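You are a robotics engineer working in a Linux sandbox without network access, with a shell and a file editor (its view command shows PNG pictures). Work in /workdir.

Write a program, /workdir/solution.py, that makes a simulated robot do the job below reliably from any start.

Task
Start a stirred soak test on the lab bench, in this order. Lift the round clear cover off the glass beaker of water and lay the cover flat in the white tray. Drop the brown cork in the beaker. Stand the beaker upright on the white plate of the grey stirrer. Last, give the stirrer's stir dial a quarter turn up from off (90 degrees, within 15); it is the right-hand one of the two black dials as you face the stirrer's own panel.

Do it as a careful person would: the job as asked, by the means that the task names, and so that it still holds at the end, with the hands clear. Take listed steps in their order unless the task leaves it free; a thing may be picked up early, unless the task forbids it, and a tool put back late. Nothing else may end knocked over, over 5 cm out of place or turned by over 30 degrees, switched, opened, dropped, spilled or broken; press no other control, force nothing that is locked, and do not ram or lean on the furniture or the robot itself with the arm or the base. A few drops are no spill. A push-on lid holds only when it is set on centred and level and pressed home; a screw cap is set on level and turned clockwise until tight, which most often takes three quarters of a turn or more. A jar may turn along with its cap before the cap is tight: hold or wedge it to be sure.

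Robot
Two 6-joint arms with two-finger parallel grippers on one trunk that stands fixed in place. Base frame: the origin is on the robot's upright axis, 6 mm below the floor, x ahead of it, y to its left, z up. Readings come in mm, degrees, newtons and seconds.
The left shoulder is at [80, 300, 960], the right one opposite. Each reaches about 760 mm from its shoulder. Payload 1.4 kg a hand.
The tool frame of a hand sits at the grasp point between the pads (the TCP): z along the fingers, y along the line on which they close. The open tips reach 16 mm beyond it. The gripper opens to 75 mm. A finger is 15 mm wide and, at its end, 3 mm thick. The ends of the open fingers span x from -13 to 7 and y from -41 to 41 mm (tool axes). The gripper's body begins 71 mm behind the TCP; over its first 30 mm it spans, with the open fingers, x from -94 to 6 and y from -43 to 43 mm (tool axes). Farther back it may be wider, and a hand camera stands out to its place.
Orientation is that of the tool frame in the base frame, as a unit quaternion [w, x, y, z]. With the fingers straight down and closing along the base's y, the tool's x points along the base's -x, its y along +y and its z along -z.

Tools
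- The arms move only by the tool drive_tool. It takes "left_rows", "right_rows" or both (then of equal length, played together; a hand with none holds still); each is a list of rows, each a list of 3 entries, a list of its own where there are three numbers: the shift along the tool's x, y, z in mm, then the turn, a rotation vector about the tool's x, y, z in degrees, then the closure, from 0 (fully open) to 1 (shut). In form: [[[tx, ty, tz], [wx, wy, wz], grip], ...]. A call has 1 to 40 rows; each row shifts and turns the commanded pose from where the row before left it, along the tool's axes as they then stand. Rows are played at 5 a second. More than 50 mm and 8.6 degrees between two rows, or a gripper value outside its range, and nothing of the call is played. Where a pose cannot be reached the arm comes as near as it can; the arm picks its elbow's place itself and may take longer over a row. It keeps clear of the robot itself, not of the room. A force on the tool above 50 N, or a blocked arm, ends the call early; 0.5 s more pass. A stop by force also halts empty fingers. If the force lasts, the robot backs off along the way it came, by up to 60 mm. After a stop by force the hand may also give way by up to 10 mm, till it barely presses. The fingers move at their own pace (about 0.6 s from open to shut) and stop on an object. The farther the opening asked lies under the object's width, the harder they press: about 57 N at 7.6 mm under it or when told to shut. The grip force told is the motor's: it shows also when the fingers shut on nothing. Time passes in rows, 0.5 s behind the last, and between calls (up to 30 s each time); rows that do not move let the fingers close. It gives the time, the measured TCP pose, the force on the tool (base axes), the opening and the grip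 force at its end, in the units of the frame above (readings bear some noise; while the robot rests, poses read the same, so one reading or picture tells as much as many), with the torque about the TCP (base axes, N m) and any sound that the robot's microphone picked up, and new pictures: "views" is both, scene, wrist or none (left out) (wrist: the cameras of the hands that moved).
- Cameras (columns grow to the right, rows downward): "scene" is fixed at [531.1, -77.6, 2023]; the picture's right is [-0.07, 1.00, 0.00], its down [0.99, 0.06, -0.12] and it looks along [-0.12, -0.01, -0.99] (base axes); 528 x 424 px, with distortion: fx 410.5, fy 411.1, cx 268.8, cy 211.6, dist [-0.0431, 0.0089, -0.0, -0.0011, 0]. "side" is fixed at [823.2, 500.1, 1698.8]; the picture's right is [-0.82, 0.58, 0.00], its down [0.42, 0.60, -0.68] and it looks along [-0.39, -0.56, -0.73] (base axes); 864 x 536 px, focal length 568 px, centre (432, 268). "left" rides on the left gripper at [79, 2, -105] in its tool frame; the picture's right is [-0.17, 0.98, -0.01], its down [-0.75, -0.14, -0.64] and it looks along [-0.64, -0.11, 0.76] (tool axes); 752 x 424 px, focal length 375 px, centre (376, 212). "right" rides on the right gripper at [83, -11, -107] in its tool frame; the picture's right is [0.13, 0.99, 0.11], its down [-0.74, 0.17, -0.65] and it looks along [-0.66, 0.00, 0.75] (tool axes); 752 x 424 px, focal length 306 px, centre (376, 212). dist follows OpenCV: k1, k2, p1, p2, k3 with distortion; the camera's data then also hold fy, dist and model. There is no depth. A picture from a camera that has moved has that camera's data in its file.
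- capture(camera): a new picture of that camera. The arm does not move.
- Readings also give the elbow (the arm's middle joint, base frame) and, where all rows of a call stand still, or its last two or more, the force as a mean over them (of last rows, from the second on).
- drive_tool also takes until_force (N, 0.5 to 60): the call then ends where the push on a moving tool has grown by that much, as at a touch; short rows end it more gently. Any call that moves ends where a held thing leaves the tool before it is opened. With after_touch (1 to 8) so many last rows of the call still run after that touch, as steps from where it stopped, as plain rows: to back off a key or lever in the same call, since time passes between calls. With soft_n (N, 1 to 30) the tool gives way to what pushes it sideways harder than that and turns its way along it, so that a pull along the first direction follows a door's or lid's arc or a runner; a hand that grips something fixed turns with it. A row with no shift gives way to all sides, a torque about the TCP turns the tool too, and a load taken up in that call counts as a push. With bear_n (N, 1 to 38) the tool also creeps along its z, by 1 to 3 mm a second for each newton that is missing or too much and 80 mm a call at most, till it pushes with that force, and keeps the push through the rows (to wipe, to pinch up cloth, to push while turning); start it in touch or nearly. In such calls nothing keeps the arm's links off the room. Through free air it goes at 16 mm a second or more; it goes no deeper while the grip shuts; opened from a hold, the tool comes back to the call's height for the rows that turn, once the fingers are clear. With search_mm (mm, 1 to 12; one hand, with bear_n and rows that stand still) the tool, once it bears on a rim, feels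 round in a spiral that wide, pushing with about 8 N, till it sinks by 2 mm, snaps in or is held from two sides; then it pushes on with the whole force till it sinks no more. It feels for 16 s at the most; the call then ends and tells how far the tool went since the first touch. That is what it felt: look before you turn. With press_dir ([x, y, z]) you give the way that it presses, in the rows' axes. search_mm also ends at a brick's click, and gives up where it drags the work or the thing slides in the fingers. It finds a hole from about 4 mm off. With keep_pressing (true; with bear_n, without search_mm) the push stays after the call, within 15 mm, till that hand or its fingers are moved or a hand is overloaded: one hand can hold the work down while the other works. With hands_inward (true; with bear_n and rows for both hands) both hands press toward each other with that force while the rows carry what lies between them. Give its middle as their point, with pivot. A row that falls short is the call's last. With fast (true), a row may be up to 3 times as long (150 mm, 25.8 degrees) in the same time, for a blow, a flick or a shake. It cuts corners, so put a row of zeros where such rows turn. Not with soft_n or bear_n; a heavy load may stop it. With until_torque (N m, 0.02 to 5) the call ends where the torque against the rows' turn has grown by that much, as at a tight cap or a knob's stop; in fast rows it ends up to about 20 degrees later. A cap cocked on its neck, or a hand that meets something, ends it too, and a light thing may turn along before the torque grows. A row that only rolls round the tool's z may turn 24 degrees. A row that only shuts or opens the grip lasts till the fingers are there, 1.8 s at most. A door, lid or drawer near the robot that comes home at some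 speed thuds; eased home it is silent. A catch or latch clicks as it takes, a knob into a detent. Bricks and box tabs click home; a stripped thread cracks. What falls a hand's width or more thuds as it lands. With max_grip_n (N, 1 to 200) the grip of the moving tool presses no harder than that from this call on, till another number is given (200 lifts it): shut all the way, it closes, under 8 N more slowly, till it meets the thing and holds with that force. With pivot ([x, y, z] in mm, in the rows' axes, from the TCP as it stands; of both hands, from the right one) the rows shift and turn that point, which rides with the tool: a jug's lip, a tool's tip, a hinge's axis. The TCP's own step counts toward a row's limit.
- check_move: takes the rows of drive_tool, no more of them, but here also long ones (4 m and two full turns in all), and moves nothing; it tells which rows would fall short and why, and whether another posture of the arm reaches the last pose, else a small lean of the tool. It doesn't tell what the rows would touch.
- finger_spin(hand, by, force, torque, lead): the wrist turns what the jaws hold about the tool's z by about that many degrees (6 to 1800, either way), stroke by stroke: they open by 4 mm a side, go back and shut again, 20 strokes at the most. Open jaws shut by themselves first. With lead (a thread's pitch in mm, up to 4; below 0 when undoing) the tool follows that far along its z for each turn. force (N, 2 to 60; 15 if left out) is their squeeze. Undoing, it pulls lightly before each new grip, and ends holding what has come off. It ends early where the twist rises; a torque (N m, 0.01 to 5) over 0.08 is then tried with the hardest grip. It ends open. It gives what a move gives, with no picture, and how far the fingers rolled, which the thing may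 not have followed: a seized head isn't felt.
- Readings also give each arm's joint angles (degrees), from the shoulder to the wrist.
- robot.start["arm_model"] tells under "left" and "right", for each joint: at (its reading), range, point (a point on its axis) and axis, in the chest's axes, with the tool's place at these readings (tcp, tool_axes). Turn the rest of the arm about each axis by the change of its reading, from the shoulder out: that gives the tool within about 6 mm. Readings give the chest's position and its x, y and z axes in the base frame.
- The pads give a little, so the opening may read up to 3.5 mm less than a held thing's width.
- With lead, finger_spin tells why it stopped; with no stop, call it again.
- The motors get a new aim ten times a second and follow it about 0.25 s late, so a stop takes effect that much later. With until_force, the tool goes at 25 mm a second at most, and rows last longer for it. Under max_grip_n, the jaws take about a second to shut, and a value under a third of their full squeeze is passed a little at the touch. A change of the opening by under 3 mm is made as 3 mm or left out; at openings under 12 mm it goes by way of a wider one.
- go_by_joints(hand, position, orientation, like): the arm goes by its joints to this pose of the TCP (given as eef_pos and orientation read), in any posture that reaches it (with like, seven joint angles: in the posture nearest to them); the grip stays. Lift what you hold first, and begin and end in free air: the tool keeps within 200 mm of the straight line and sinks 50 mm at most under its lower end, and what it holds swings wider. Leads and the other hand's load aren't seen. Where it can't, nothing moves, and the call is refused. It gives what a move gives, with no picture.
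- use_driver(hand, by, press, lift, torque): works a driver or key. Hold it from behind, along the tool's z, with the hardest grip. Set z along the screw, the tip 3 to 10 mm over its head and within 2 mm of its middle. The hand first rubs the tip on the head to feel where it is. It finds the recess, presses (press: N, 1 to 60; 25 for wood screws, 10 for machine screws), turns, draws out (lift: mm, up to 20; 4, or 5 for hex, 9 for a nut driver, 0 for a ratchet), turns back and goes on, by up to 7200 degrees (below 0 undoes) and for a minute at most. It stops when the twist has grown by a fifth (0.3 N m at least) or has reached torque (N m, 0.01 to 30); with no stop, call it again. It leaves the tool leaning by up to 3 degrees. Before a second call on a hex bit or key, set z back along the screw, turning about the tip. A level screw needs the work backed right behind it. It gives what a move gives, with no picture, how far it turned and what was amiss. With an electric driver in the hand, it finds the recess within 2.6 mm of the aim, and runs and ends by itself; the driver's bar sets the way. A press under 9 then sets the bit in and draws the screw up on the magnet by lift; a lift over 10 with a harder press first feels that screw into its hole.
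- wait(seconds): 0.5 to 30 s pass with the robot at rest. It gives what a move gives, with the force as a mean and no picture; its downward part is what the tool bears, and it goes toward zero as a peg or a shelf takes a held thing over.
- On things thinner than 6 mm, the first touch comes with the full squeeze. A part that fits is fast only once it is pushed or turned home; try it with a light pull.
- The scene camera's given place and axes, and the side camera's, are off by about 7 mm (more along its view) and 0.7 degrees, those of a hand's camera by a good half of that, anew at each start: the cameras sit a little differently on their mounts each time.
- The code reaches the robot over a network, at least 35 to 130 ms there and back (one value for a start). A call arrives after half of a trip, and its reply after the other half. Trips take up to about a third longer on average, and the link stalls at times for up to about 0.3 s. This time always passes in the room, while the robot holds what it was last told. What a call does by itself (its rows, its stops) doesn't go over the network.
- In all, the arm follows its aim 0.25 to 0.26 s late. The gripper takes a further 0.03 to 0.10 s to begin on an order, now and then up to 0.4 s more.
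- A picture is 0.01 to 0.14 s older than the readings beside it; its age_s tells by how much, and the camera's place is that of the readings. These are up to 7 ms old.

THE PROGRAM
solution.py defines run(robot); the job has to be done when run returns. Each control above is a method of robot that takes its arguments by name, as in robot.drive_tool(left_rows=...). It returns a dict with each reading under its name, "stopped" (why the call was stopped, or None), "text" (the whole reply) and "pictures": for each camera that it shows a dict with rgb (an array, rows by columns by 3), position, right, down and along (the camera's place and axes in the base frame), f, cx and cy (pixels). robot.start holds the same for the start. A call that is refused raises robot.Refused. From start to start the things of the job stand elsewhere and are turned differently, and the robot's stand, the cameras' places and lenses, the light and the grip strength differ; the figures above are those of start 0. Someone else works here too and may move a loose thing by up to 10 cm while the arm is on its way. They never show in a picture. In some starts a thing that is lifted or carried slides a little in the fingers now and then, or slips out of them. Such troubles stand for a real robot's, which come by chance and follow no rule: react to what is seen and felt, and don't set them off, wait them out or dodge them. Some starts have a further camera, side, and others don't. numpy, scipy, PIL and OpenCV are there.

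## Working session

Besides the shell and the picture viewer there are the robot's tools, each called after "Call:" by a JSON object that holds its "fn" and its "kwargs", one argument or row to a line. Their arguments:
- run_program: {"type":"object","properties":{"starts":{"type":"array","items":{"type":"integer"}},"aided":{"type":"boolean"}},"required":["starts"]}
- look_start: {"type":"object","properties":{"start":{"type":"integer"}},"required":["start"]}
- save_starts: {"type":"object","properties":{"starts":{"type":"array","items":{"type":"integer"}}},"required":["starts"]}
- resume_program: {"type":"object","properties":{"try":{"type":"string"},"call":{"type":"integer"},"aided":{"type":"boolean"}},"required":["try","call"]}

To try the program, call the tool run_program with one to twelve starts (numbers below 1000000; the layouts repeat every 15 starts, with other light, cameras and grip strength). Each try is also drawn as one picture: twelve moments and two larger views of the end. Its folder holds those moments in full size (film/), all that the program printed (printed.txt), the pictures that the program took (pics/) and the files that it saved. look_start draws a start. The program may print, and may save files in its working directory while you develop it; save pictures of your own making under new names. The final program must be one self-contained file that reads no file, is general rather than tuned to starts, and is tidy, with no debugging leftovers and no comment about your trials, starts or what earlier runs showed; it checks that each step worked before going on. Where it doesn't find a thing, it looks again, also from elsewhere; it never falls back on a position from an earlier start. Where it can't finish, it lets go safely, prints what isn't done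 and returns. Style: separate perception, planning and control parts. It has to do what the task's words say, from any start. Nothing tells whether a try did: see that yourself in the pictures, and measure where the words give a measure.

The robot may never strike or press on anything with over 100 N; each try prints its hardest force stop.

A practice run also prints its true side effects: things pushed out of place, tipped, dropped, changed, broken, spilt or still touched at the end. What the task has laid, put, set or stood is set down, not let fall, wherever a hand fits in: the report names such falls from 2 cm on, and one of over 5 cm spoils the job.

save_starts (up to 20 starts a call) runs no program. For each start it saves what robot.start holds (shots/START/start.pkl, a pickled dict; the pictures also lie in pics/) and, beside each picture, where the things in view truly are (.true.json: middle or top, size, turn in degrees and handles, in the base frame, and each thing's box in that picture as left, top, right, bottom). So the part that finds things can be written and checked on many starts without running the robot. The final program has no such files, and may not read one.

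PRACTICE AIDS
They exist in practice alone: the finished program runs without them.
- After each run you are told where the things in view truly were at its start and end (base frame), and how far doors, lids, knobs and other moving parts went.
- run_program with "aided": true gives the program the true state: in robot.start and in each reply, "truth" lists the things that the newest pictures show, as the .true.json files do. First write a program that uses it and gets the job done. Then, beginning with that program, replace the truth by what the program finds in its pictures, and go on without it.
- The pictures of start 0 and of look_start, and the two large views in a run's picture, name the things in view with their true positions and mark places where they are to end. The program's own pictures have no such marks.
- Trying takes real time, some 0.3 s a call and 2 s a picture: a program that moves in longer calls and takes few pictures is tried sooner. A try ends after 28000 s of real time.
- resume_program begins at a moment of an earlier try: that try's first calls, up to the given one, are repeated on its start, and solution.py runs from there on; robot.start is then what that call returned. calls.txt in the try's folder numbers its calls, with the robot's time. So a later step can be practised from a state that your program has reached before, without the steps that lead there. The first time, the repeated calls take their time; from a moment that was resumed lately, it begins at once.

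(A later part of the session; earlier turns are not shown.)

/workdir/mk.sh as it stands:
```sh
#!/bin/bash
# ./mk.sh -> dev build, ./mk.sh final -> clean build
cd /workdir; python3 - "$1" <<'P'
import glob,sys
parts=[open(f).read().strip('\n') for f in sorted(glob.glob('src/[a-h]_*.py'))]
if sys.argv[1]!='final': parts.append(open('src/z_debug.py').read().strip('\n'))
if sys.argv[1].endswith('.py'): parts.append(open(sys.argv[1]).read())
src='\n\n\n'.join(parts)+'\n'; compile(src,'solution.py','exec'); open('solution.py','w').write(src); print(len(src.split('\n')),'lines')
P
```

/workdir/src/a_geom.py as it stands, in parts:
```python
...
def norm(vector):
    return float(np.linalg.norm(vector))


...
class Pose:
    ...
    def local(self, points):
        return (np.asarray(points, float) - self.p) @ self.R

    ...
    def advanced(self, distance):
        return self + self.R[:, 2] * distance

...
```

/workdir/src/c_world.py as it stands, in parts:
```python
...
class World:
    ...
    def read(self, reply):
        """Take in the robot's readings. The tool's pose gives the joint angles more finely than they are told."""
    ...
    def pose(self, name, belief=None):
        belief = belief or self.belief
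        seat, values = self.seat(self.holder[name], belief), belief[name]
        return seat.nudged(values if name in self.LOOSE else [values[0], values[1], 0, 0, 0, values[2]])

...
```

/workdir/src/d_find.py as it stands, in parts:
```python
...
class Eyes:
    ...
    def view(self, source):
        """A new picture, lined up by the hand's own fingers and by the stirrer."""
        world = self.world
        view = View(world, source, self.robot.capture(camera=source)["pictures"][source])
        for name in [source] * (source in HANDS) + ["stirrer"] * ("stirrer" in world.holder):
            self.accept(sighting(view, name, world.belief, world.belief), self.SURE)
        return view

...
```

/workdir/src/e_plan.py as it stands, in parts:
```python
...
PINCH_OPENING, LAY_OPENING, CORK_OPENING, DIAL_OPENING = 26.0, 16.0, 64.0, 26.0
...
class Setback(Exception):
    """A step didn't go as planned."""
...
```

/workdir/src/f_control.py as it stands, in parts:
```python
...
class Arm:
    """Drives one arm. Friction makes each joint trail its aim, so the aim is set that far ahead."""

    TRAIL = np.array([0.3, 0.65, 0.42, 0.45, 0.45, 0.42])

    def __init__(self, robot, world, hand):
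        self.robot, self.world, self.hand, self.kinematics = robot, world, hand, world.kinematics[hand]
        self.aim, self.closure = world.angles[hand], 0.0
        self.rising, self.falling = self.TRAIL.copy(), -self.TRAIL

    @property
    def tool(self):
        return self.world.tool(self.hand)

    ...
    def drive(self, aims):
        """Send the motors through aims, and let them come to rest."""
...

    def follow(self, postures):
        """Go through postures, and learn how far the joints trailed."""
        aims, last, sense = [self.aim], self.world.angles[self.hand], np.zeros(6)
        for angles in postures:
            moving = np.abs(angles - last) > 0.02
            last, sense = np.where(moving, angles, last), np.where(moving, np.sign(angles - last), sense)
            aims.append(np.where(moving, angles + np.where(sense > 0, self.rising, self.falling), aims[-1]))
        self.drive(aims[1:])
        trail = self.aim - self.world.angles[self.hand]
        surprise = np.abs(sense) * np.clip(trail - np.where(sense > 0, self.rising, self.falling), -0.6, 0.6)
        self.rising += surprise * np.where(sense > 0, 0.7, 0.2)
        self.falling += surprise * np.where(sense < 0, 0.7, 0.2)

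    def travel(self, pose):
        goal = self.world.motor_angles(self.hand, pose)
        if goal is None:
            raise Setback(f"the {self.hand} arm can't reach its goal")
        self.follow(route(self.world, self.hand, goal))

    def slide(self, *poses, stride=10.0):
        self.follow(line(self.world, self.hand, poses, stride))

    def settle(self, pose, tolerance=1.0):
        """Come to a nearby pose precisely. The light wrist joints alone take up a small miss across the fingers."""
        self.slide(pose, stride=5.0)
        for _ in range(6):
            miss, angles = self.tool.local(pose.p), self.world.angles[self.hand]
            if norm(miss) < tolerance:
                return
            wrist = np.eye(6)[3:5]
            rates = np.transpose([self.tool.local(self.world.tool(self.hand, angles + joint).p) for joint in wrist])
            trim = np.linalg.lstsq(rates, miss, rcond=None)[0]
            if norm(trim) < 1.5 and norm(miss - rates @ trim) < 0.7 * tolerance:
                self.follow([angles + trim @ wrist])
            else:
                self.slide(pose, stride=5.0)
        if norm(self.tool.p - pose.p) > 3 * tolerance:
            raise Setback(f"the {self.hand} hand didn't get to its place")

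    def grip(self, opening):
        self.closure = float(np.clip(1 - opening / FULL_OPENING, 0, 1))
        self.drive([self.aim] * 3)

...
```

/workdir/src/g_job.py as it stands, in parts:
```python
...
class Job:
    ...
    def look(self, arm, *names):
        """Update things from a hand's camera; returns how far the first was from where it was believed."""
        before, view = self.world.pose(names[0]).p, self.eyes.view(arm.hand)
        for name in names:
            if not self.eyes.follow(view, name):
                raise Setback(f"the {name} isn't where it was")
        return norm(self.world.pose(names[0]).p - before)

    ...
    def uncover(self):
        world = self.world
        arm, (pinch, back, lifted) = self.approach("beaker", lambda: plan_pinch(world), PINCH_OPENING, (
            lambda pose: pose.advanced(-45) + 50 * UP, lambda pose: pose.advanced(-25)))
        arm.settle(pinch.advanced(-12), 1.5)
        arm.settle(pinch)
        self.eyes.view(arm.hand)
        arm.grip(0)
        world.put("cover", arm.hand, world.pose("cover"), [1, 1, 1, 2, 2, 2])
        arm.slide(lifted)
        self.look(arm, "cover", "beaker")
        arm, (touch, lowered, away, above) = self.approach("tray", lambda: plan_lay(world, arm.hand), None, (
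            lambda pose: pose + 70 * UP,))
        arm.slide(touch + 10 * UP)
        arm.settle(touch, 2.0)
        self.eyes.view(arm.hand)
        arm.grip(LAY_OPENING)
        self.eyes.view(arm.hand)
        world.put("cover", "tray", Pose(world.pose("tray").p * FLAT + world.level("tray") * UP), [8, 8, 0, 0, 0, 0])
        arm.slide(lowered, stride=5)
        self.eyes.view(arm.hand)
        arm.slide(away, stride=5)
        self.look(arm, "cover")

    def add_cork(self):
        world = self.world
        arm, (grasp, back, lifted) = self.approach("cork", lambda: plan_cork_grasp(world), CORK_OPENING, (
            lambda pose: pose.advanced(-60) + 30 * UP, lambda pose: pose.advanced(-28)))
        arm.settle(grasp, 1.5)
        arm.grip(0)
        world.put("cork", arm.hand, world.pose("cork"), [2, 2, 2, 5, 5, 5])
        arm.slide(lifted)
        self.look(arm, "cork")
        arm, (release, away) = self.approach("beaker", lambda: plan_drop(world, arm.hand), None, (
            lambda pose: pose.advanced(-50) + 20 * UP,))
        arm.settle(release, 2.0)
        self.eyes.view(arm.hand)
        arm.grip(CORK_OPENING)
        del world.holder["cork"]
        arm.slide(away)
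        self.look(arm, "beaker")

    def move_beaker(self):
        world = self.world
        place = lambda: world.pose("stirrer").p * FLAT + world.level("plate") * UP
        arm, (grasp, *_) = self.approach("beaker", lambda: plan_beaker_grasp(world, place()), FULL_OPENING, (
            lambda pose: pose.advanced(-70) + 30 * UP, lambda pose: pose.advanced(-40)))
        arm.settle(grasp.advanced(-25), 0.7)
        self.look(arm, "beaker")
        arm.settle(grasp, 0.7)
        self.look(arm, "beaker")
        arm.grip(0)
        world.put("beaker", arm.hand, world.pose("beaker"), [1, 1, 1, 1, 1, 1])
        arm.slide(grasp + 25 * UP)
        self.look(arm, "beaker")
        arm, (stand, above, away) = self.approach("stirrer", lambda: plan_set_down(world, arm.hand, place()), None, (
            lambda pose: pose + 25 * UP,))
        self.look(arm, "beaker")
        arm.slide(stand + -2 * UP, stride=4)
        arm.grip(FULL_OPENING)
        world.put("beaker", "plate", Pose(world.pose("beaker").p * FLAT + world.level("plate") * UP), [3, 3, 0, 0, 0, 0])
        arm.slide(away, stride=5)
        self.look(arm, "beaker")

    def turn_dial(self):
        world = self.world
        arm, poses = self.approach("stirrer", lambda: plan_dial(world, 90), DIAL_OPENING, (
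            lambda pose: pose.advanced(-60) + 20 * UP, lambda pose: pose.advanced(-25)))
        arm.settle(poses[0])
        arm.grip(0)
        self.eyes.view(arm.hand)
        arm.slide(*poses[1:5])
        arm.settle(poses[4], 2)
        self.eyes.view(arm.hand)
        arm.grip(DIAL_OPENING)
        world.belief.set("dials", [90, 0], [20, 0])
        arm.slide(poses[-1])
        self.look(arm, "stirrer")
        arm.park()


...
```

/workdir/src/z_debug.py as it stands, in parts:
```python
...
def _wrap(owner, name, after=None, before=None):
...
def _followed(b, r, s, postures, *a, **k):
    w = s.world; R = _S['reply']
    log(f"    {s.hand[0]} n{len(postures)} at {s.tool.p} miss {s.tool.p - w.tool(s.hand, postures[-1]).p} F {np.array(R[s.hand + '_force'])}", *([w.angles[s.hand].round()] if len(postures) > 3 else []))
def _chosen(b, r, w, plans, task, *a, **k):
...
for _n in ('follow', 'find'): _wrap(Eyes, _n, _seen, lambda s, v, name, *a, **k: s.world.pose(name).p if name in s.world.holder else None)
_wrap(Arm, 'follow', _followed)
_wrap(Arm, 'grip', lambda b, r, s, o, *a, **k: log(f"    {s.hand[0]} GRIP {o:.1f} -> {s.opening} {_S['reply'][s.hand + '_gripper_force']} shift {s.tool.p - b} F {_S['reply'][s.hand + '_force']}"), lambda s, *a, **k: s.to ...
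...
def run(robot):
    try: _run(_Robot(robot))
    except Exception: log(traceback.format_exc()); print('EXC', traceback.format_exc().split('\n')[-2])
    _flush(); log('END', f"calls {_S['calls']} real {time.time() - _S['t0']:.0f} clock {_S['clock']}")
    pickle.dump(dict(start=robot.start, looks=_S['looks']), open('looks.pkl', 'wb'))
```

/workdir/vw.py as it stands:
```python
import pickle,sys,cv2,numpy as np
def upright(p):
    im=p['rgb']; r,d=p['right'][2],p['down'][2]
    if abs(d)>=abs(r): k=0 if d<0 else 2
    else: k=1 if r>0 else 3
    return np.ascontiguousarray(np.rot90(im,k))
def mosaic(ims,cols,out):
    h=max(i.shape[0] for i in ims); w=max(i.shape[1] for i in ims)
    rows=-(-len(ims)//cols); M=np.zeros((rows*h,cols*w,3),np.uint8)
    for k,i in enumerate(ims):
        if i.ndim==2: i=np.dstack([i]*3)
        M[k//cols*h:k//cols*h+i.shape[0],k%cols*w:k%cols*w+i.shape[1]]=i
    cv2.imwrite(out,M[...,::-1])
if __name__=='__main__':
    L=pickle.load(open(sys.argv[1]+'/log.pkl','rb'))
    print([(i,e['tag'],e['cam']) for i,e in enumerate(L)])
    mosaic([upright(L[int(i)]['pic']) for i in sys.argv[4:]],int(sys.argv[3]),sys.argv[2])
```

Call:
{"fn": "run_program", "kwargs": {
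  "starts": [10],
  "aided": true
}}

```text
start 10: the program ran to its end; ended at 126 s after 72 calls; force stops 0; side effects: the hand isn't clear of beaker; picture: runs/006_start10/film.png
truly, at the start (base frame, mm): sample pot lid middle [636.0, 12.0, 948.0], turned 164.0 degrees; white weighing tray top [610.0, -145.0, 858.0], turned 1.0 degrees; agglomerate cork middle [582.0, 372.0, 865.0], turned 176.0 degrees; lab beaker middle [638.0, 11.0, 899.0], turned 164.0 degrees; plate top [689.0, 195.0, 950.0], turned -84.0 degrees; stirrer plate stir dial middle [543.0, 135.0, 901.0], turned to 0.0 degrees (shut 0.0, open 180.0); stirrer plate heat dial middle [534.0, 222.0, 901.0], turned to 270.0 degrees (shut 270.0, open 0.0); water jug middle [540.0, -456.0, 923.0], turned -49.0 degrees; weighing tray middle [610.0, -145.0, 869.0], turned 1.0 degrees; stirrer plate middle [674.0, 193.0, 902.0], turned -84.0 degrees; wet bench right drawer middle [620.0, -148.0, 744.0], slid to -0.0 (shut 0.0, open 320.0); lab bottle middle [587.0, 531.0, 917.0], turned -69.0 degrees; cap middle [587.0, 531.0, 973.0], turned -69.0 degrees; wet bench left drawer middle [657.0, 460.0, 744.0], slid to 0.0 (shut 0.0, open 320.0); soak jar middle [499.0, -659.0, 905.0], turned -80.0 degrees; lab balance tare button middle [803.0, -309.0, 913.0], slid to -0.0 (shut 0.0, open 2.0)
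truly, at the end (base frame, mm): sample pot lid middle [613.0, -145.0, 860.0], turned 153.0 degrees; white weighing tray top [610.0, -145.0, 858.0], turned 1.0 degrees; agglomerate cork middle [633.0, 8.0, 879.0], turned -26.0 degrees; lab beaker middle [638.0, 11.0, 899.0], turned 164.0 degrees; plate top [689.0, 195.0, 950.0], turned -84.0 degrees; stirrer plate stir dial middle [543.0, 135.0, 901.0], turned to 0.0 degrees (shut 0.0, open 180.0); weighing tray middle [610.0, -145.0, 869.0], turned 1.0 degrees; stirrer plate middle [674.0, 193.0, 902.0], turned -84.0 degrees; stirrer plate heat dial middle [534.0, 222.0, 901.0], turned to 270.0 degrees (shut 270.0, open 0.0); wet bench right drawer middle [620.0, -148.0, 744.0], slid to -0.0 (shut 0.0, open 320.0); lab balance tare button middle [803.0, -309.0, 913.0], slid to -0.0 (shut 0.0, open 2.0); water jug middle [540.0, -456.0, 923.0], turned -49.0 degrees; balance pan middle [910.0, -265.0, 943.0], turned -125.0 degrees
truly, parts that move: stirrer plate stir dial turns from 0 (shut) to 180 (open) degrees: 0 at the start, 0 to 0 on the way, 0 at the end; stirrer plate heat dial turns from 270 (shut) to 0 (open) degrees: 270 at the start, 270 to 270 on the way, 270 at the end; wet bench right drawer slides from 0 (shut) to 320 (open) mm: -0 at the start, -0 to -0 on the way, -0 at the end; wet bench left drawer slides from 0 (shut) to 320 (open) mm: 0 at the start, 0 to 0 on the way, 0 at the end; lab balance tare button slides from 0 (shut) to 2 (open) mm: -0 at the start, -0 to -0 on the way, -0 at the end; lab balance side door slides from 0 (shut) to 104 (open) mm: 0 at the start, 0 to 0 on the way, 0 at the end
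EXC <run_path>.Setback: the left hand didn't get to its place
```

```bash
cd /workdir && wc -l src/*.py | tail -14; cut -c1-190 runs/006_start10/out.txt | head -150; cat > fm.py <<'E'
import sys,cv2,glob
from vw import mosaic
d=glob.glob(f'runs/{sys.argv[1]}')[0]; k=float(sys.argv[2]); ns=[int(a) for a in sys.argv[3:]]
ims=[]
for n in ns:
    im=cv2.imread(f'{d}/f{n:02d}.jpg')
    if im is None: continue
    im=cv2.resize(im[...,::-1],None,fx=k,fy=k,interpolation=cv2.INTER_AREA if k<1 else cv2.INTER_CUBIC); cv2.putText(im,str(n),(4,16),0,.6,(255,255,0),2); ims.append(im)
mosaic(ims,max(1,min(len(ims),int(1600//max(i.shape[1] for i in ims)))),'v/a.png')
E
python3 fm.py 006_start10 .66 3 4 5 6 7 8 9 10 11 13 14 15
```

```text
  215 src/a_geom.py
  262 src/b_fit.py
  281 src/c_world.py
  222 src/d_find.py
  246 src/e_plan.py
   90 src/f_control.py
  156 src/g_job.py
   69 src/kin.py
   21 src/x1.py
   38 src/x2.py
   13 src/x3.py
   44 src/xarm.py
   70 src/z_debug.py
 1727 total
STEP survey call 0 real 0
   TEXT None ["left joints allow a turn about the tool's z of: [120.0, -120.0]"]
    l n7 at [287.8 298.6 998.7] miss [-2.2  0.3 -0.5] F [ 0.9  0.1 -1.2] [  0.   1. 100.  80.  90.  -1.]
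    l n8 at [ 262.2  300.5 1145.1] miss [1.  0.6 3.1] F [-0.1 -0.8 -1.6] [  0. -25.  87.  82.  90.   1.]
    r n7 at [ 288.2 -299.4  999.8] miss [-1.8 -1.7  0.6] F [ 0.9  1.  -2. ] [ -0.  -0. 100.  80.  90.  -1.]
    r n8 at [ 260.6 -300.2 1143.8] miss [-0.7 -0.1  1.8] F [-0.7 -1.1 -2.6] [  0. -25.  88.  82.  90.   0.]
  PIC 1 scene call 5 t 9 lid [636.0, 12.0, 948.0] 0 cork [582.0, 372.0, 865.0] 90 beaker [638.0, 11.0, 899.0] 0 dial [543.0, 135.0, 901.0] 0.0
     anchors 
     seen stirrer True 0.47 0.76 0.39 0.45 0.47 0.76 bench [690.4 199.1 861.9] tilt 0.0 dials [ 0. -0.]
     seen edge True 0.92 bench [465.1 215.3 861.9] tilt 0.0
     seen tray True 0.83 0.83 0.83 0.83 bench [ 606.9 -143.5  862.7] tilt 0.0 [  0.2 166.5 131.6  29.3]
     seen cork True 0.65 0.21 0.22 bench [585.3 380.3 874.2] tilt 0.0
     seen beaker True 0.73 0.53 0.53 0.53 0.13 0.73 0.14 0.29 0.13 0.14 0.20 0.27 bench [635.6  14.2 862.6] tilt 0.0 dia 68.4
STEP uncover call 5 real 16
  PLAN pinch the cover right c0 y0 p-0 r90 0.0s
  PLAN look at the bench right c20 y-1 p40 r0 0.0s
    r n22 at [ 466.5   77.5 1040.3] miss [0.4 1.2 1.9] F [-2.4 -3.1  0.2] [43. 29. 66. 34. 91.  1.]
  PIC 2 right call 7 t 21 lid [636.0, 12.0, 948.0] 0 cork [582.0, 372.0, 865.0] 90 beaker [638.0, 11.0, 899.0] 0 dial [543.0, 135.0, 901.0] 0.0
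     anchors 0.94 0.86 [ 0.1 -0.   0.   2.1  0.1 -1.8] [0.9 1.  0.9] [-1.6 -1.1 -6.9  0.2 -0.1 -0.2] [-0.  0. -0.  0.  0. -0.]
     seen stirrer True 0.86 bench [688.8 195.4 854.1] tilt 0.0 moved [-0.  -0.  -0.1] in tool [-29.  -58.6 307.8] dials [-0. -0.]
  PLAN pinch the cover right c0 y0 p-0 r90 0.0s
    r GRIP 26.0 -> 25.7 0.0 shift [0.4 0.8 0.2] F [-1.3, -1.5, -0.3]
    r n24 at [546.7 -34.5 992.7] miss [-1.4  1.4 -7.3] F [ 3.8  1.8 -1.8] [ 22.  30. 123. -64.  83.  92.]
  PIC 3 right call 10 t 29 lid [636.0, 12.0, 948.0] 0 cork [582.0, 372.0, 865.0] 90 beaker [638.0, 11.0, 899.0] 0 dial [543.0, 135.0, 901.0] 0.0
     anchors 0.89 0.56 [-0.   0.   0.1  1.9 -0.2 -2. ] [0.6 0.8 1. ] [-1.5 -1.  -6.7  0.3 -0.2 -0.2] [ 0.  -0.1 -0.1  0.   0.  -0. ]
     seen beaker True 0.66 0.67 0.66 bench [636.   10.6 852.7] tilt 0.0 moved [ 1.8  0.  -1.3] in tool [  -2.6 -137.6  104.9] dia 68.3
    r n6 at [566.3 -25.7 946.7] miss [-1.9  0.6 -2. ] F [-2.5 -1.2  1.9] [ 22.  42. 117. -71.  84.  92.]
  PIC 4 right call 12 t 33 lid [636.0, 12.0, 948.0] 0 cork [582.0, 372.0, 865.0] 90 beaker [638.0, 11.0, 899.0] 0 dial [543.0, 135.0, 901.0] 0.0
     anchors 0.86 0.47 [-0.3  0.1  0.2  1.7 -0.6 -2.4] [-0.1  0.8  1.2] [-1.4 -1.  -6.6  0.3 -0.2 -0.2] [-0.4 -0.3 -0.3  0.1 -0.1 -0. ]
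     seen beaker True 0.59 0.62 0.62 bench [636.   10.9 854.7] tilt 0.0 moved [0.  0.8 1.3] in tool [  2.3 -92.1  77.4] dia 67.8
    r n3 at [580.3 -20.1 952.8] miss [ 1.  -0.5  2.2] F [-3.7 -2.3  2. ]
    r n1 at [578.3 -17.  951.4] miss [-1.4  2.4  0.8] F [-3.4 -2.   2.1]
    r n1 at [580.6 -19.1 950.4] miss [ 0.4 -0.1 -0.2] F [-2.7 -2.1  2.2]
    r n3 at [589.5 -13.5 950. ] miss [-0.5  0.3 -0.6] F [-3.1 -1.3  2. ]
  PIC 5 right call 17 t 38 lid [636.0, 12.0, 948.0] 0 cork [582.0, 372.0, 865.0] 90 beaker [638.0, 11.0, 899.0] 0 dial [543.0, 135.0, 901.0] 0.0
     anchors 0.76 0.66 [-0.4  0.1  0.   1.8 -0.9 -2.4] [0.9 0.6 1.2] [-1.5 -1.1 -6.5  0.4 -0.2 -0.2] [-1.3 -0.3 -0.2  0.1 -0.1 -0. ]
    r GRIP 0.0 -> 4.1 51.5 shift [-0.3  0.2 -1.4] F [-4.3, -1.8, 2.3]
    r n5 at [590.6 -15.4 984.5] miss [ 0.7 -1.7 -6.2] F [ 0.2 -0.4 -2.2] [ 23.  39. 110. -60.  85.  92.]
  PIC 6 right call 20 t 42 lid [636.0, 13.0, 983.0] 0 cork [582.0, 372.0, 865.0] 90 beaker [638.0, 11.0, 899.0] 0 dial [543.0, 135.0, 901.0] 0.0
     anchors 0.84 0.52 [-0.4  0.1  0.1  1.8 -0.8 -2.4] [0.9 0.7 1.2] [-1.4 -1.  -6.5  0.4 -0.2 -0.2] [-0.6 -0.4 -0.   0.1  0.   0. ]
     seen cover True 0.72 right [636.   10.4 982.2] tilt 0.5 moved [-0.1  0.1  0.2] in tool [ 0.2 -1.3 52.2]
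     seen beaker True 0.68 0.66 0.69 bench [635.7  10.8 854.1] tilt 0.0 moved [-0.2 -0.1 -0.2] in tool [   0.4 -128.7   53.2] dia 67.9
  PLAN lay the cover in the tray right c40 y0 p30 r90 0.1s
    r n13 at [ 568.7 -154.9  976.4] miss [-0.3  2.6 -0.8] F [ 4.7  0.9 -0.7] [ 10.  17. 114. -13.  85.  89.]
  PIC 7 right call 22 t 47 lid [614.0, -140.0, 953.0] 29 cork [582.0, 372.0, 865.0] 90 beaker [638.0, 11.0, 899.0] 0 dial [543.0, 135.0, 901.0] 0.0
     anchors 0.86 0.00 [-0.3  0.2  0.2  1.7 -0.8 -2.4] [1.3 0.5 1.3] [-1.4 -1.1 -6.5  0.4 -0.2 -0.2] [-0.2 -0.2  0.1  0.   0.   0. ]
     seen tray True 0.68 0.68 0.68 bench [ 605.3 -146.8  854.1] tilt 0.0 moved [-2.2  0.1 -0. ] in tool [ -2.  -88.2  93.4] [  0.7 162.1 128.8  30.1]
    r n7 at [ 566.6 -159.1  916. ] miss [-0.4 -1.3 -0.6] F [-0.6  1.   2.3] [  9.  24. 120. -26.  85.  89.]
    r n2 at [ 566.9 -156.7  906.1] miss [-0.1  1.1 -0.4] F [0.4 0.1 2.6]
  PIC 8 right call 25 t 52 lid [613.0, -144.0, 882.0] 30 cork [582.0, 372.0, 865.0] 90 beaker [638.0, 11.0, 899.0] 0 dial [543.0, 135.0, 901.0] 0.0
     anchors 0.89 0.00 [-0.3  0.2  0.1  1.7 -0.8 -2.4] [0.8 0.4 1.2] [-1.4 -1.  -6.5  0.4 -0.2 -0.2] [-0.1  0.   0.  -0.1 -0.  -0. ]
    r GRIP 16.0 -> 15.8 0.0 shift [-0.2  0.   0.1] F [-0.7, -0.3, 2.1]
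  PIC 9 right call 27 t 54 lid [612.0, -145.0, 879.0] 27 cork [582.0, 372.0, 865.0] 90 beaker [638.0, 11.0, 899.0] 0 dial [543.0, 135.0, 901.0] 0.0
     anchors 0.90 0.00 [-0.3  0.2  0.1  1.7 -0.8 -2.4] [0.8 0.4 1.2] [-1.4 -1.1 -6.5  0.4 -0.2 -0.2] [-0.1  0.   0.  -0.1 -0.  -0. ]
    r n6 at [ 566.5 -158.3  884.9] miss [-0.3 -0.4 -0.5] F [-5.  -1.2  0. ] [ 10.  30. 102.   6.  87.  88.]
  PIC 10 right call 29 t 56 lid [613.0, -145.0, 868.0] 10 cork [582.0, 372.0, 865.0] 90 beaker [638.0, 11.0, 899.0] 0 dial [543.0, 135.0, 901.0] 0.0
     anchors 0.90 0.00 [-0.3  0.2  0.1  1.7 -0.8 -2.4] [0.8 0.4 1.2] [-1.4 -1.  -6.5  0.4 -0.2 -0.2] [-0.  0.  0. -0. -0. -0.]
    r n9 at [ 543.  -165.1  917. ] miss [ 0.9 -0.2  1. ] F [ 3.6  1.  -0.9] [ 10.  22. 106.  10.  87.  88.]
  PIC 11 right call 31 t 59 lid [613.0, -145.0, 860.0] 0 cork [582.0, 372.0, 865.0] 90 beaker [638.0, 11.0, 899.0] 0 dial [543.0, 135.0, 901.0] 0.0
     anchors 0.90 0.00 [-0.3  0.2  0.1  1.7 -0.8 -2.4] [0.8 0.4 1.2] [-1.4 -1.  -6.5  0.4 -0.2 -0.2] [-0.  0.  0. -0. -0. -0.]
     seen cover True 0.73 tray [ 607.8 -146.2  857.8] tilt 0.0 moved [ 2.5  0.5 -0.2] in tool [ 0.7 13.2 90.4]
STEP add_cork call 31 real 93
  PLAN take the cork left c2 y-12 p65 r0 0.0s
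    r n18 at [ 251.7 -300.4 1141.6] miss [-2.8 -0.1  1.6] F [ 0.2  1.  -2.1] [ -0. -26.  88.  82.  90.  -0.]
  PLAN look at the bench left c10 y2 p60 r0 0.0s
    l n11 at [ 472.8  202.5 1082.2] miss [ 0.3 -1.  -2.1] F [-4.4  1.4 -3.4] [13. 21. 58. 71. 91.  1.]
  PIC 12 left call 34 t 68 lid [613.0, -145.0, 860.0] 0 cork [582.0, 372.0, 865.0] 90 beaker [638.0, 11.0, 899.0] 0 dial [543.0, 135.0, 901.0] 0.0
     anchors 0.88 0.85 [-0.2 -0.2 -0.2 -2.6 -0.   2.5] [-12.    1.5   1.8] [ 1.7 -0.3 -1.   0.1  0.1 -0.1] [ 0.   0.  -0.1  0.  -0.  -0. ]
     seen stirrer True 0.85 bench [691.3 193.4 852.3] tilt 0.0 moved [ 0. -0.  0.] in tool [-55.6  35.  317.8] dials [-0. -0.]
  PLAN take the cork left c4 y-12 p60 r0 0.0s
    l GRIP 64.0 -> 64.1 0.0 shift [ 2.  -0.7  1.3] F [-4.8, 2.9, -3.0]
    l n10 at [549.9 377.5 954.3] miss [-0.8  1.6  0.5] F [ 1.5 -0.1  2.3] [-10.  37.  65.  52.  83. -15.]
  PIC 13 left call 37 t 74 lid [613.0, -145.0, 860.0] 0 cork [582.0, 372.0, 865.0] 90 beaker [638.0, 11.0, 899.0] 0 dial [543.0, 135.0, 901.0] 0.0
     anchors 0.91 0.89 [ 0.  -0.1 -0.2 -2.6  0.2  2.9] [-11.8   2.    1.5] [ 1.8 -0.2 -1.1  0.1  0.  -0.1] [ 0.1 -0.1  0.2  0.   0.  -0. ]
     seen cork True 0.80 bench [582.7 374.6 864.2] tilt 0.0 moved [-2.5  1.9 -0.1] in tool [15.   0.3 94.1]
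    l n6 at [561.4 375.3 894.3] miss [-1.9 -0.8 -2.2] F [-5.7 -0.4  0.7] [ -9.  40.  72.  41.  83. -15.]
  PIC 14 left call 39 t 76 lid [613.0, -145.0, 860.0] 0 cork [582.0, 372.0, 865.0] 90 beaker [638.0, 11.0, 899.0] 0 dial [543.0, 135.0, 901.0] 0.0
     anchors 0.81 0.64 [-0.1 -0.1 -0.2 -2.5  0.1  2.8] [-12.    1.6   1. ] [ 1.8 -0.4 -1.2  0.   0.  -0.1] [ 0.4  0.4  0.6  0.  -0.  -0.1]
     seen cork True 0.72 bench [582.  373.  865.3] tilt 0.0 moved [ 0.  -0.3 -0. ] in tool [-3.5 -0.8 34.5]
    l n6 at [576.7 372.9 874.8] miss [-0.  -0.4  1.5] F [-6.   0.5  0. ] [ -9.  45.  70.  39.  83. -15.]
    l n1 at [577.1 372.8 873.6] miss [ 0.4 -0.6  0.4] F [0.7 0.2 2. ]
    l GRIP 0.0 -> 41.5 50.7 shift [0.5 0.1 0. ] F [-4.0, -0.3, 1.2]
    l n4 at [576.  373.4 910.2] miss [-0.7  0.1 -3.2] F [ 0.1  0.8 -1.9] [ -9.  44.  63.  47.  84. -14.]
  PIC 15 left call 44 t 84 lid [613.0, -145.0, 860.0] 0 cork [581.0, 372.0, 900.0] 90 beaker [638.0, 11.0, 899.0] 0 dial [543.0, 135.0, 901.0] 0.0
     anchors 0.78 0.89 [-0.1 -0.1 -0.3 -2.5  0.1  2.7] [-12.3   1.7   1.1] [ 1.7 -0.3 -1.2  0.1  0.1 -0.1] [ 0.7  0.1  0.3 -0.   0.1  0. ]
     seen cork True 0.84 left [581.6 372.9 901.3] tilt 0.9 moved [ 1.9 -0.3 -0.3] in tool [-1.1  0.4 10.6]
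  PLAN hold the cork over the beaker left c19 y0 p35 r0 0.0s
    l n25 at [ 591.2   32.  1017.2] miss [-0.  -0.5  1.4] F [ 1.6 -0.5  2.4] [26. 39. 60. 29. 90. -3.]
  PIC 16 left call 46 t 90 lid [613.0, -145.0, 860.0] 0 cork [600.0, 29.0, 1010.0] 90 beaker [638.0, 11.0, 899.0] 0 dial [543.0, 135.0, 901.0] 0.0
     anchors 0.87 0.80 [-0.1 -0.1 -0.3 -2.4  0.1  2.6] [-11.9   1.2   1.1] [ 1.5 -0.3 -1.2  0.1  0.1 -0.1] [ 0.4 -0.1  0.2 -0.   0.1  0. ]
     seen beaker True 0.55 0.72 0.72 bench [638.9   7.7 853.9] tilt 0.0 moved [ 2.8 -2.8  0. ] in tool [102.   -0.9 136.4] dia 67.6
    l n14 at [630.7  11.1 969.3] miss [ 0.3 -0.5  2.2] F [-6.1  3.2 -1.8] [27. 51. 50. 26. 90. -3.]
    l n1 at [630.6  12.1 965.2] miss [ 0.2  0.7 -1.7] F [-5.   1.9 -0.7]
  PIC 17 left call 49 t 96 lid [613.0, -145.0, 860.0] 0 cork [637.0, 8.0, 958.0] 90 beaker [638.0, 11.0, 899.0] 0 dial [543.0, 135.0, 901.0] 0.0
     anchors 0.83 0.74 [-0.1 -0.1 -0.3 -2.3  0.   2.5] [-10.8   0.    0.7] [ 1.5 -0.5 -1.2 -0.   0.1 -0.1] [ 0.7 -0.4  0.8  0.   0.   0. ]
    l GRIP 64.0 -> 63.6 0.2 shift [-0.1  0.   0. ] F [-4.7, 1.4, -1.2]
    l n7 at [ 594.1   29.1 1012.5] miss [ 0.3 -0.9 -3.3] F [ 5.6 -3.3  1.1] [26. 39. 61. 28. 89. -3.]
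  PIC 18 left call 52 t 100 lid [613.0, -145.0, 860.0] 0 cork [633.0, 8.0, 879.0] 90 beaker [638.0, 11.0, 899.0] 0 dial [543.0, 135.0, 901.0] 0.0
     anchors 0.92 0.84 [-0.2 -0.1 -0.3 -2.2  0.   2.5] [-10.7  -0.    0.7] [ 1.5 -0.5 -1.2 -0.   0.1 -0.1] [ 0.7 -0.2  0.5 -0.   0.1  0. ]
     seen beaker True 0.74 bench [638.5   8.2 854.4] tilt 0.0 moved [ 0.1  0.1 -0. ] in tool [101.1   1.2 130.6] dia 67.4
STEP move_beaker call 52 real 154
  PLAN carry the beaker left c11 y30 p25 r0 0.7s
    l GRIP 75.0 -> 74.6 0.0 shift [ 0.4  1.4 -0.1] F [4.9, -2.6, 1.5]
    l n6 at [573.1   4.8 991.6] miss [-0.1  0.1  4.6] F [ 3.4 -1.6  1.3] [ 38.  38.  73.  13. 126.  18.]
  PIC 19 left call 55 t 105 lid [613.0, -145.0, 860.0] 0 cork [633.0, 8.0, 879.0] 90 beaker [638.0, 11.0, 899.0] 0 dial [543.0, 135.0, 901.0] 0.0
     anchors 0.91 0.83 [-0.2 -0.1 -0.3 -2.1  0.1  2.5] [-10.4  -0.3   0.8] [ 1.6 -0.7 -1.1 -0.1  0.1 -0.1] [ 0.   0.2  0.2 -0.1 -0.   0.1]
     seen beaker True 0.69 0.82 0.82 bench [639.8  11.7 854.2] tilt 0.0 moved [ 1.1  3.3 -0.1] in tool [ 96.7   2.  117.9] dia 67.5
    l n6 at [602.5   6.6 946.5] miss [ 0.7 -2.8  3. ] F [-5.8  4.3 -0.2] [ 36.  45.  72.   6. 125.  16.]
  PIC 20 left call 57 t 108 lid [613.0, -145.0, 860.0] 0 cork [633.0, 8.0, 879.0] 90 beaker [638.0, 11.0, 899.0] 0 dial [543.0, 135.0, 901.0] 0.0
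     anchors 0.92 0.73 [-0.1 -0.1 -0.3 -2.1  0.1  2.5] [-10.3  -0.3   0.7] [ 1.6 -0.7 -1.1 -0.1  0.1 -0.1] [ 0.5 -0.3  0.1 -0.1 -0.   0.1]
     seen beaker True 0.58 0.60 0.59 bench [638.5  11.2 854.1] tilt 0.0 moved [-0.5 -0.1 -0.1] in tool [67.9  3.8 71.7] dia 67.4
    l n4 at [611.7   9.6 936.2] miss [-2.4 -0.1 -0.9] F [ 1.  -0.6 -0.3] [ 35.  47.  69.   7. 124.  16.]
    l n1 at [614.7   9.5 939.2] miss [ 0.6 -0.2  2.1] F [ 1.3 -1.5 -0.4]
    l n1 at [614.2   8.6 937.4] miss [ 0.2 -1.2  0.3] F [-6.2  3.2 -0.6]
    l n1 at [614.3   9.2 937.8] miss [ 0.3 -0.6  0.7] F [-4.5  3.4  0.7]
    l n1 at [614.2   9.3 937.9] miss [ 0.3 -0.5  0.7] F [-0.9  0.9  0.8]
    l n1 at [613.8  10.6 937. ] miss [-0.   0.8 -0.2] F [-2.2  1.5  0.7]
    l n1 at [615.2   8.9 938. ] miss [ 1.3 -0.8  0.8] F [-0.8  0.7  0.6]
  PIC 21 left call 65 t 117 lid [613.0, -145.0, 860.0] 0 cork [633.0, 8.0, 879.0] 90 beaker [638.0, 11.0, 899.0] 0 dial [543.0, 135.0, 901.0] 0.0
     anchors 0.91 0.64 [-0.1 -0.  -0.3 -2.2  0.1  2.4] [-10.7  -0.1   0.8] [ 1.5 -0.7 -1.1 -0.1  0.1 -0.1] [ 0.7  0.4  0.  -0.1 -0.   0.2]
     seen beaker True 0.62 0.63 0.64 bench [637.9  11.2 853.9] tilt 0.0 moved [-0.5 -0.   0. ] in tool [66.6  0.6 55.8] dia 67.5
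    l n5 at [635.3  12.4 926.2] miss [-1.3  1.5 -0.4] F [-7.   4.4 -0.1] [ 33.  53.  62.   8. 122.  15.]
    l n1 at [637.5   9.3 928.7] miss [ 0.9 -1.7  2.2] F [ 0.7 -1.   1. ]
    l n1 at [634.6  12.2 922. ] miss [-2.1  1.2 -4.5] F [-0.3 -0.8  1.6]
    l n2 at [636.9  12.5 925.5] miss [ 0.3  1.5 -1.1] F [-0.1 -0.8 -0.4]
    l n1 at [637.   10.8 927.8] miss [ 0.4 -0.2  1.3] F [-3.1  3.2 -0.8]
    l n1 at [636.7  10.8 927.8] miss [ 0.4 -0.2  1. ] F [ 2.1 -1.  -0.4]
    l n1 at [635.7  12.7 923.3] miss [-1.   1.7 -3.3] F [ 4.4 -3.3 -0.5]
  SETBACK the left hand didn't get to its place
Traceback (most recent call last):
  File "solution.py", line 1539, in run
    try: _run(_Robot(robot))
         ~~~~^^^^^^^^^^^^^^^
  File "solution.py", line 1472, in run
    step()
    ~~~~^^
  File "solution.py", line 1506, in g
    r = f(*a, **k)
  File "solution.py", line 1437, in move_beaker
    arm.settle(grasp, 0.7)
    ~~~~~~~~~~^^^^^^^^^^^^
  File "solution.py", line 1299, in settle
    raise Setback(f"the {self.hand} hand didn't get to its place")
<run_path>.Setback: the left hand didn't get to its place

END calls 72 real 186 clock 125.9
```

View /workdir/v/a.png

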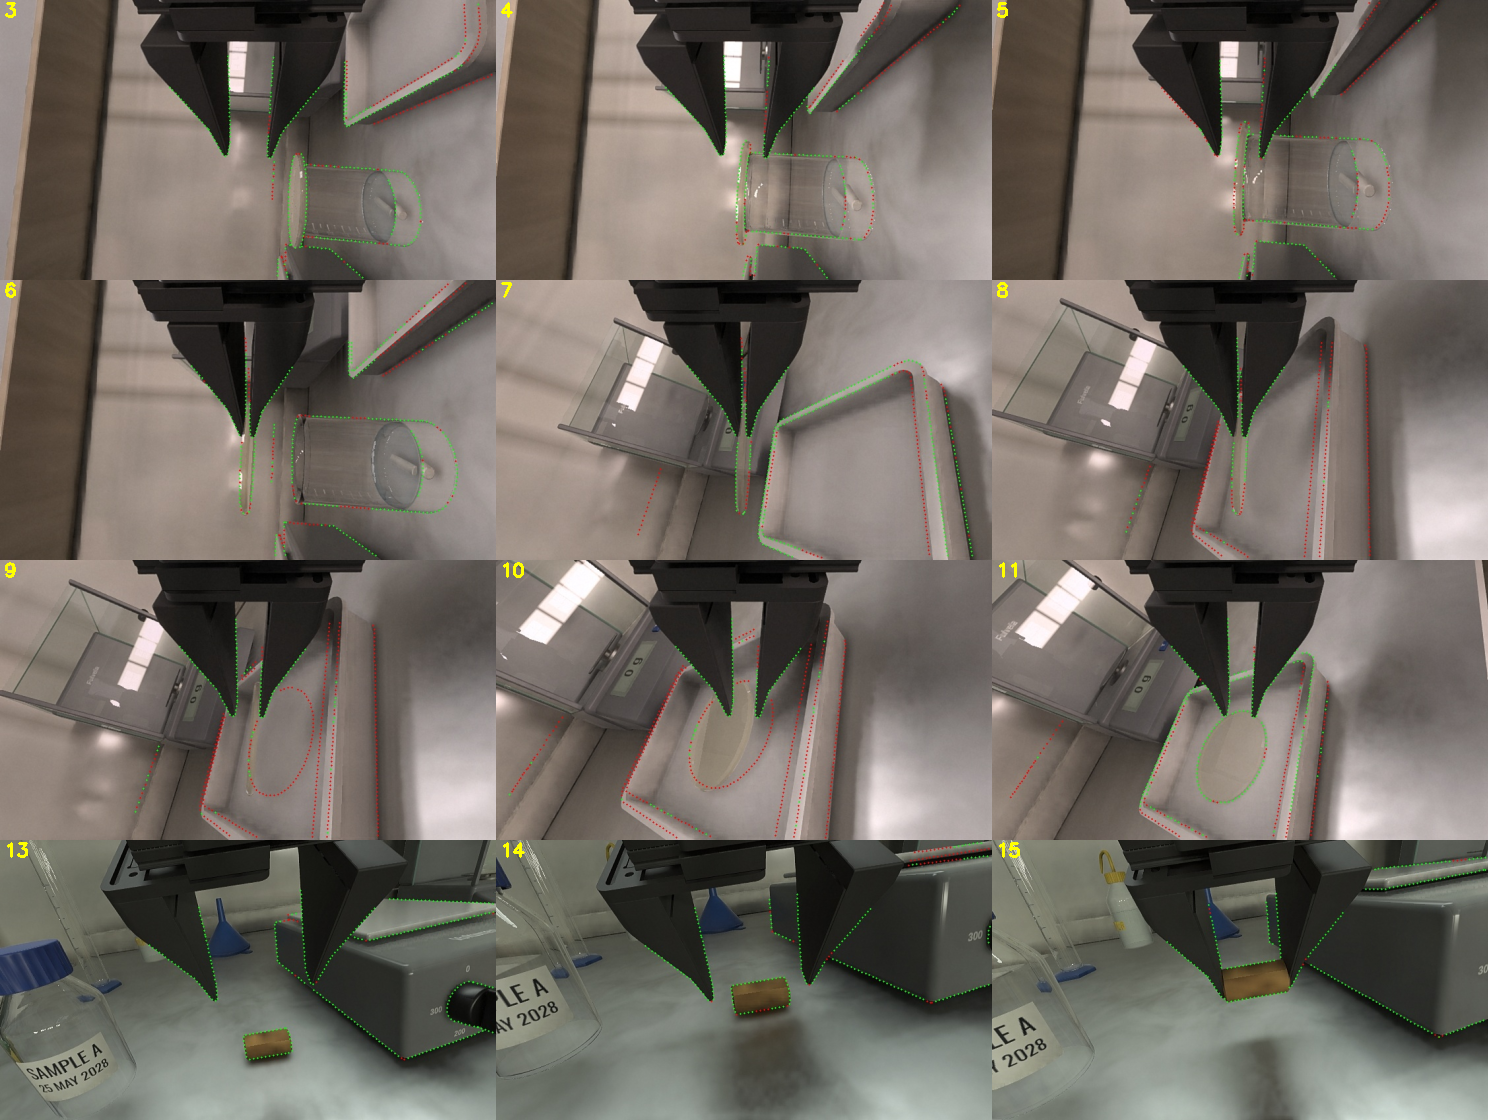

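```bash
cd /workdir && python3 - <<'E'
p='src/f_control.py'; s=open(p).read()
a=s.index('    def follow(self'); b=s.index('    def travel(')
s=s[:a]+'''    def follow(self, postures):
        """Go through postures, and learn how far the joints trail there."""
        start = self.world.angles[self.hand]
        aims, last, sense = [self.aim], start, np.zeros(6)
        for angles in postures:
            moving = np.abs(angles - last) > 0.02
            last, sense = np.where(moving, angles, last), np.where(moving, np.sign(angles - last), sense)
            aims.append(np.where(moving, angles + np.where(sense > 0, self.rising, self.falling), aims[-1]))
        self.drive(aims[1:])
        end = self.world.angles[self.hand]
        trail, kept = np.clip(self.aim - end, -2, 2), np.exp(-norm(end - start) / 10)
        slack = kept * (self.rising - self.falling) + (1 - kept) * self.SLACK
        far = np.abs(end - start) > 1
        self.rising = np.where(sense > 0, trail, np.where(far, trail + slack, self.rising))
        self.falling = np.where(sense < 0, trail, np.where(far, trail - slack, self.falling))
        self.sense = sense

'''+s[b:]
a=s.index('    def settle(self'); b=s.index('    def grip(')
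s=s[:a]+'''    def settle(self, pose, tolerance):
        """Come to a nearby pose within a tolerance along each tool axis. The light wrist joints take up small misses."""
        wrist = np.eye(6)[3:5]
        for _ in range(10):
            miss, angles = self.tool.local(pose.p) / tolerance, self.world.angles[self.hand]
            if np.abs(miss).max() < 1:
                return
            rates = np.transpose([self.tool.local(self.world.tool(self.hand, angles + joint).p) / tolerance for joint in wrist])
            trim = np.linalg.lstsq(rates, miss, rcond=None)[0]
            if norm(trim) < 1.0 and np.abs(miss - rates @ trim).max() < 0.8:
                self.follow([angles + trim @ wrist])
            else:
                self.slide(pose, stride=5.0)
        if np.abs(self.tool.local(pose.p) / tolerance).max() > 3:
            raise Setback(f"the {self.hand} hand didn't get to its place")

    def creep(self, pose, tolerance):
        """Advance along the fingers to a pose in ever shorter moves."""
        for remaining in (12, 4):
            if self.tool.local(pose.p)[2] > remaining + 3:
                self.slide(pose.advanced(-remaining), stride=5.0)
        self.settle(pose, tolerance)

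'''+s[b:]
s=s.replace("TRAIL = np.array([0.3, 0.65, 0.42, 0.45, 0.45, 0.42])","SLACK = np.array([0.5, 1.2, 0.7, 0.75, 0.75, 0.7])  # how far an aim moves at least before its joint turns back")
s=s.replace("self.TRAIL.copy(), -self.TRAIL","self.SLACK / 2, -self.SLACK / 2")
open(p,'w').write(s)
p='src/g_job.py'; s=open(p).read()
s=s.replace('''        arm.settle(pinch.advanced(-12), 1.5)
        arm.settle(pinch)
        self.eyes.view(arm.hand)
''','''        arm.creep(pinch, [3.0, 2.0, 1.0])
''').replace('''        arm.settle(touch, 2.0)
        self.eyes.view(arm.hand)
        arm.grip(LAY_OPENING)
        self.eyes.view(arm.hand)
''','''        arm.settle(touch, 3.0)
        arm.grip(LAY_OPENING)
''').replace('''        self.eyes.view(arm.hand)
        arm.slide(away, stride=5)''','''        arm.slide(away, stride=5)''').replace("arm.settle(grasp, 1.5)","arm.creep(grasp, [2.0, 3.0, 2.0])").replace('''        arm.settle(release, 2.0)
        self.eyes.view(arm.hand)
''','''        arm.settle(release, 3.0)
''').replace("arm.settle(grasp.advanced(-25), 0.7)","arm.settle(grasp.advanced(-25), [4.0, 0.7, 4.0])").replace("arm.settle(grasp, 0.7)","arm.creep(grasp, [3.0, 1.0, 1.5])").replace("arm.settle(poses[0])","arm.creep(poses[0], [1.5, 1.5, 1.0])")
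open(p,'w').write(s)
p='src/z_debug.py'; s=open(p).read()
s=s.replace("    w = s.world; R = _S['reply']\n","    w = s.world; R = _S['reply']; _S.setdefault('moves', []).append(dict(hand=s.hand, aim=s.aim.copy(), q=w.angles[s.hand].copy(), goal=postures[-1], start=b, sense=getattr(s, 'sense', None), n=len(postures), F=R[s.hand + '_force'], T=R[s.hand + '_torque'], load=w.holder.get('beaker') == s.hand))\n")
s=s.replace("_wrap(Arm, 'follow', _followed)","_wrap(Arm, 'follow', _followed, lambda s, *a, **k: s.world.angles[s.hand].copy())").replace("looks=_S['looks'])","looks=_S['looks'], moves=_S.get('moves'))")
open(p,'w').write(s)
E
./mk.sh
```

```text
1547 lines
```

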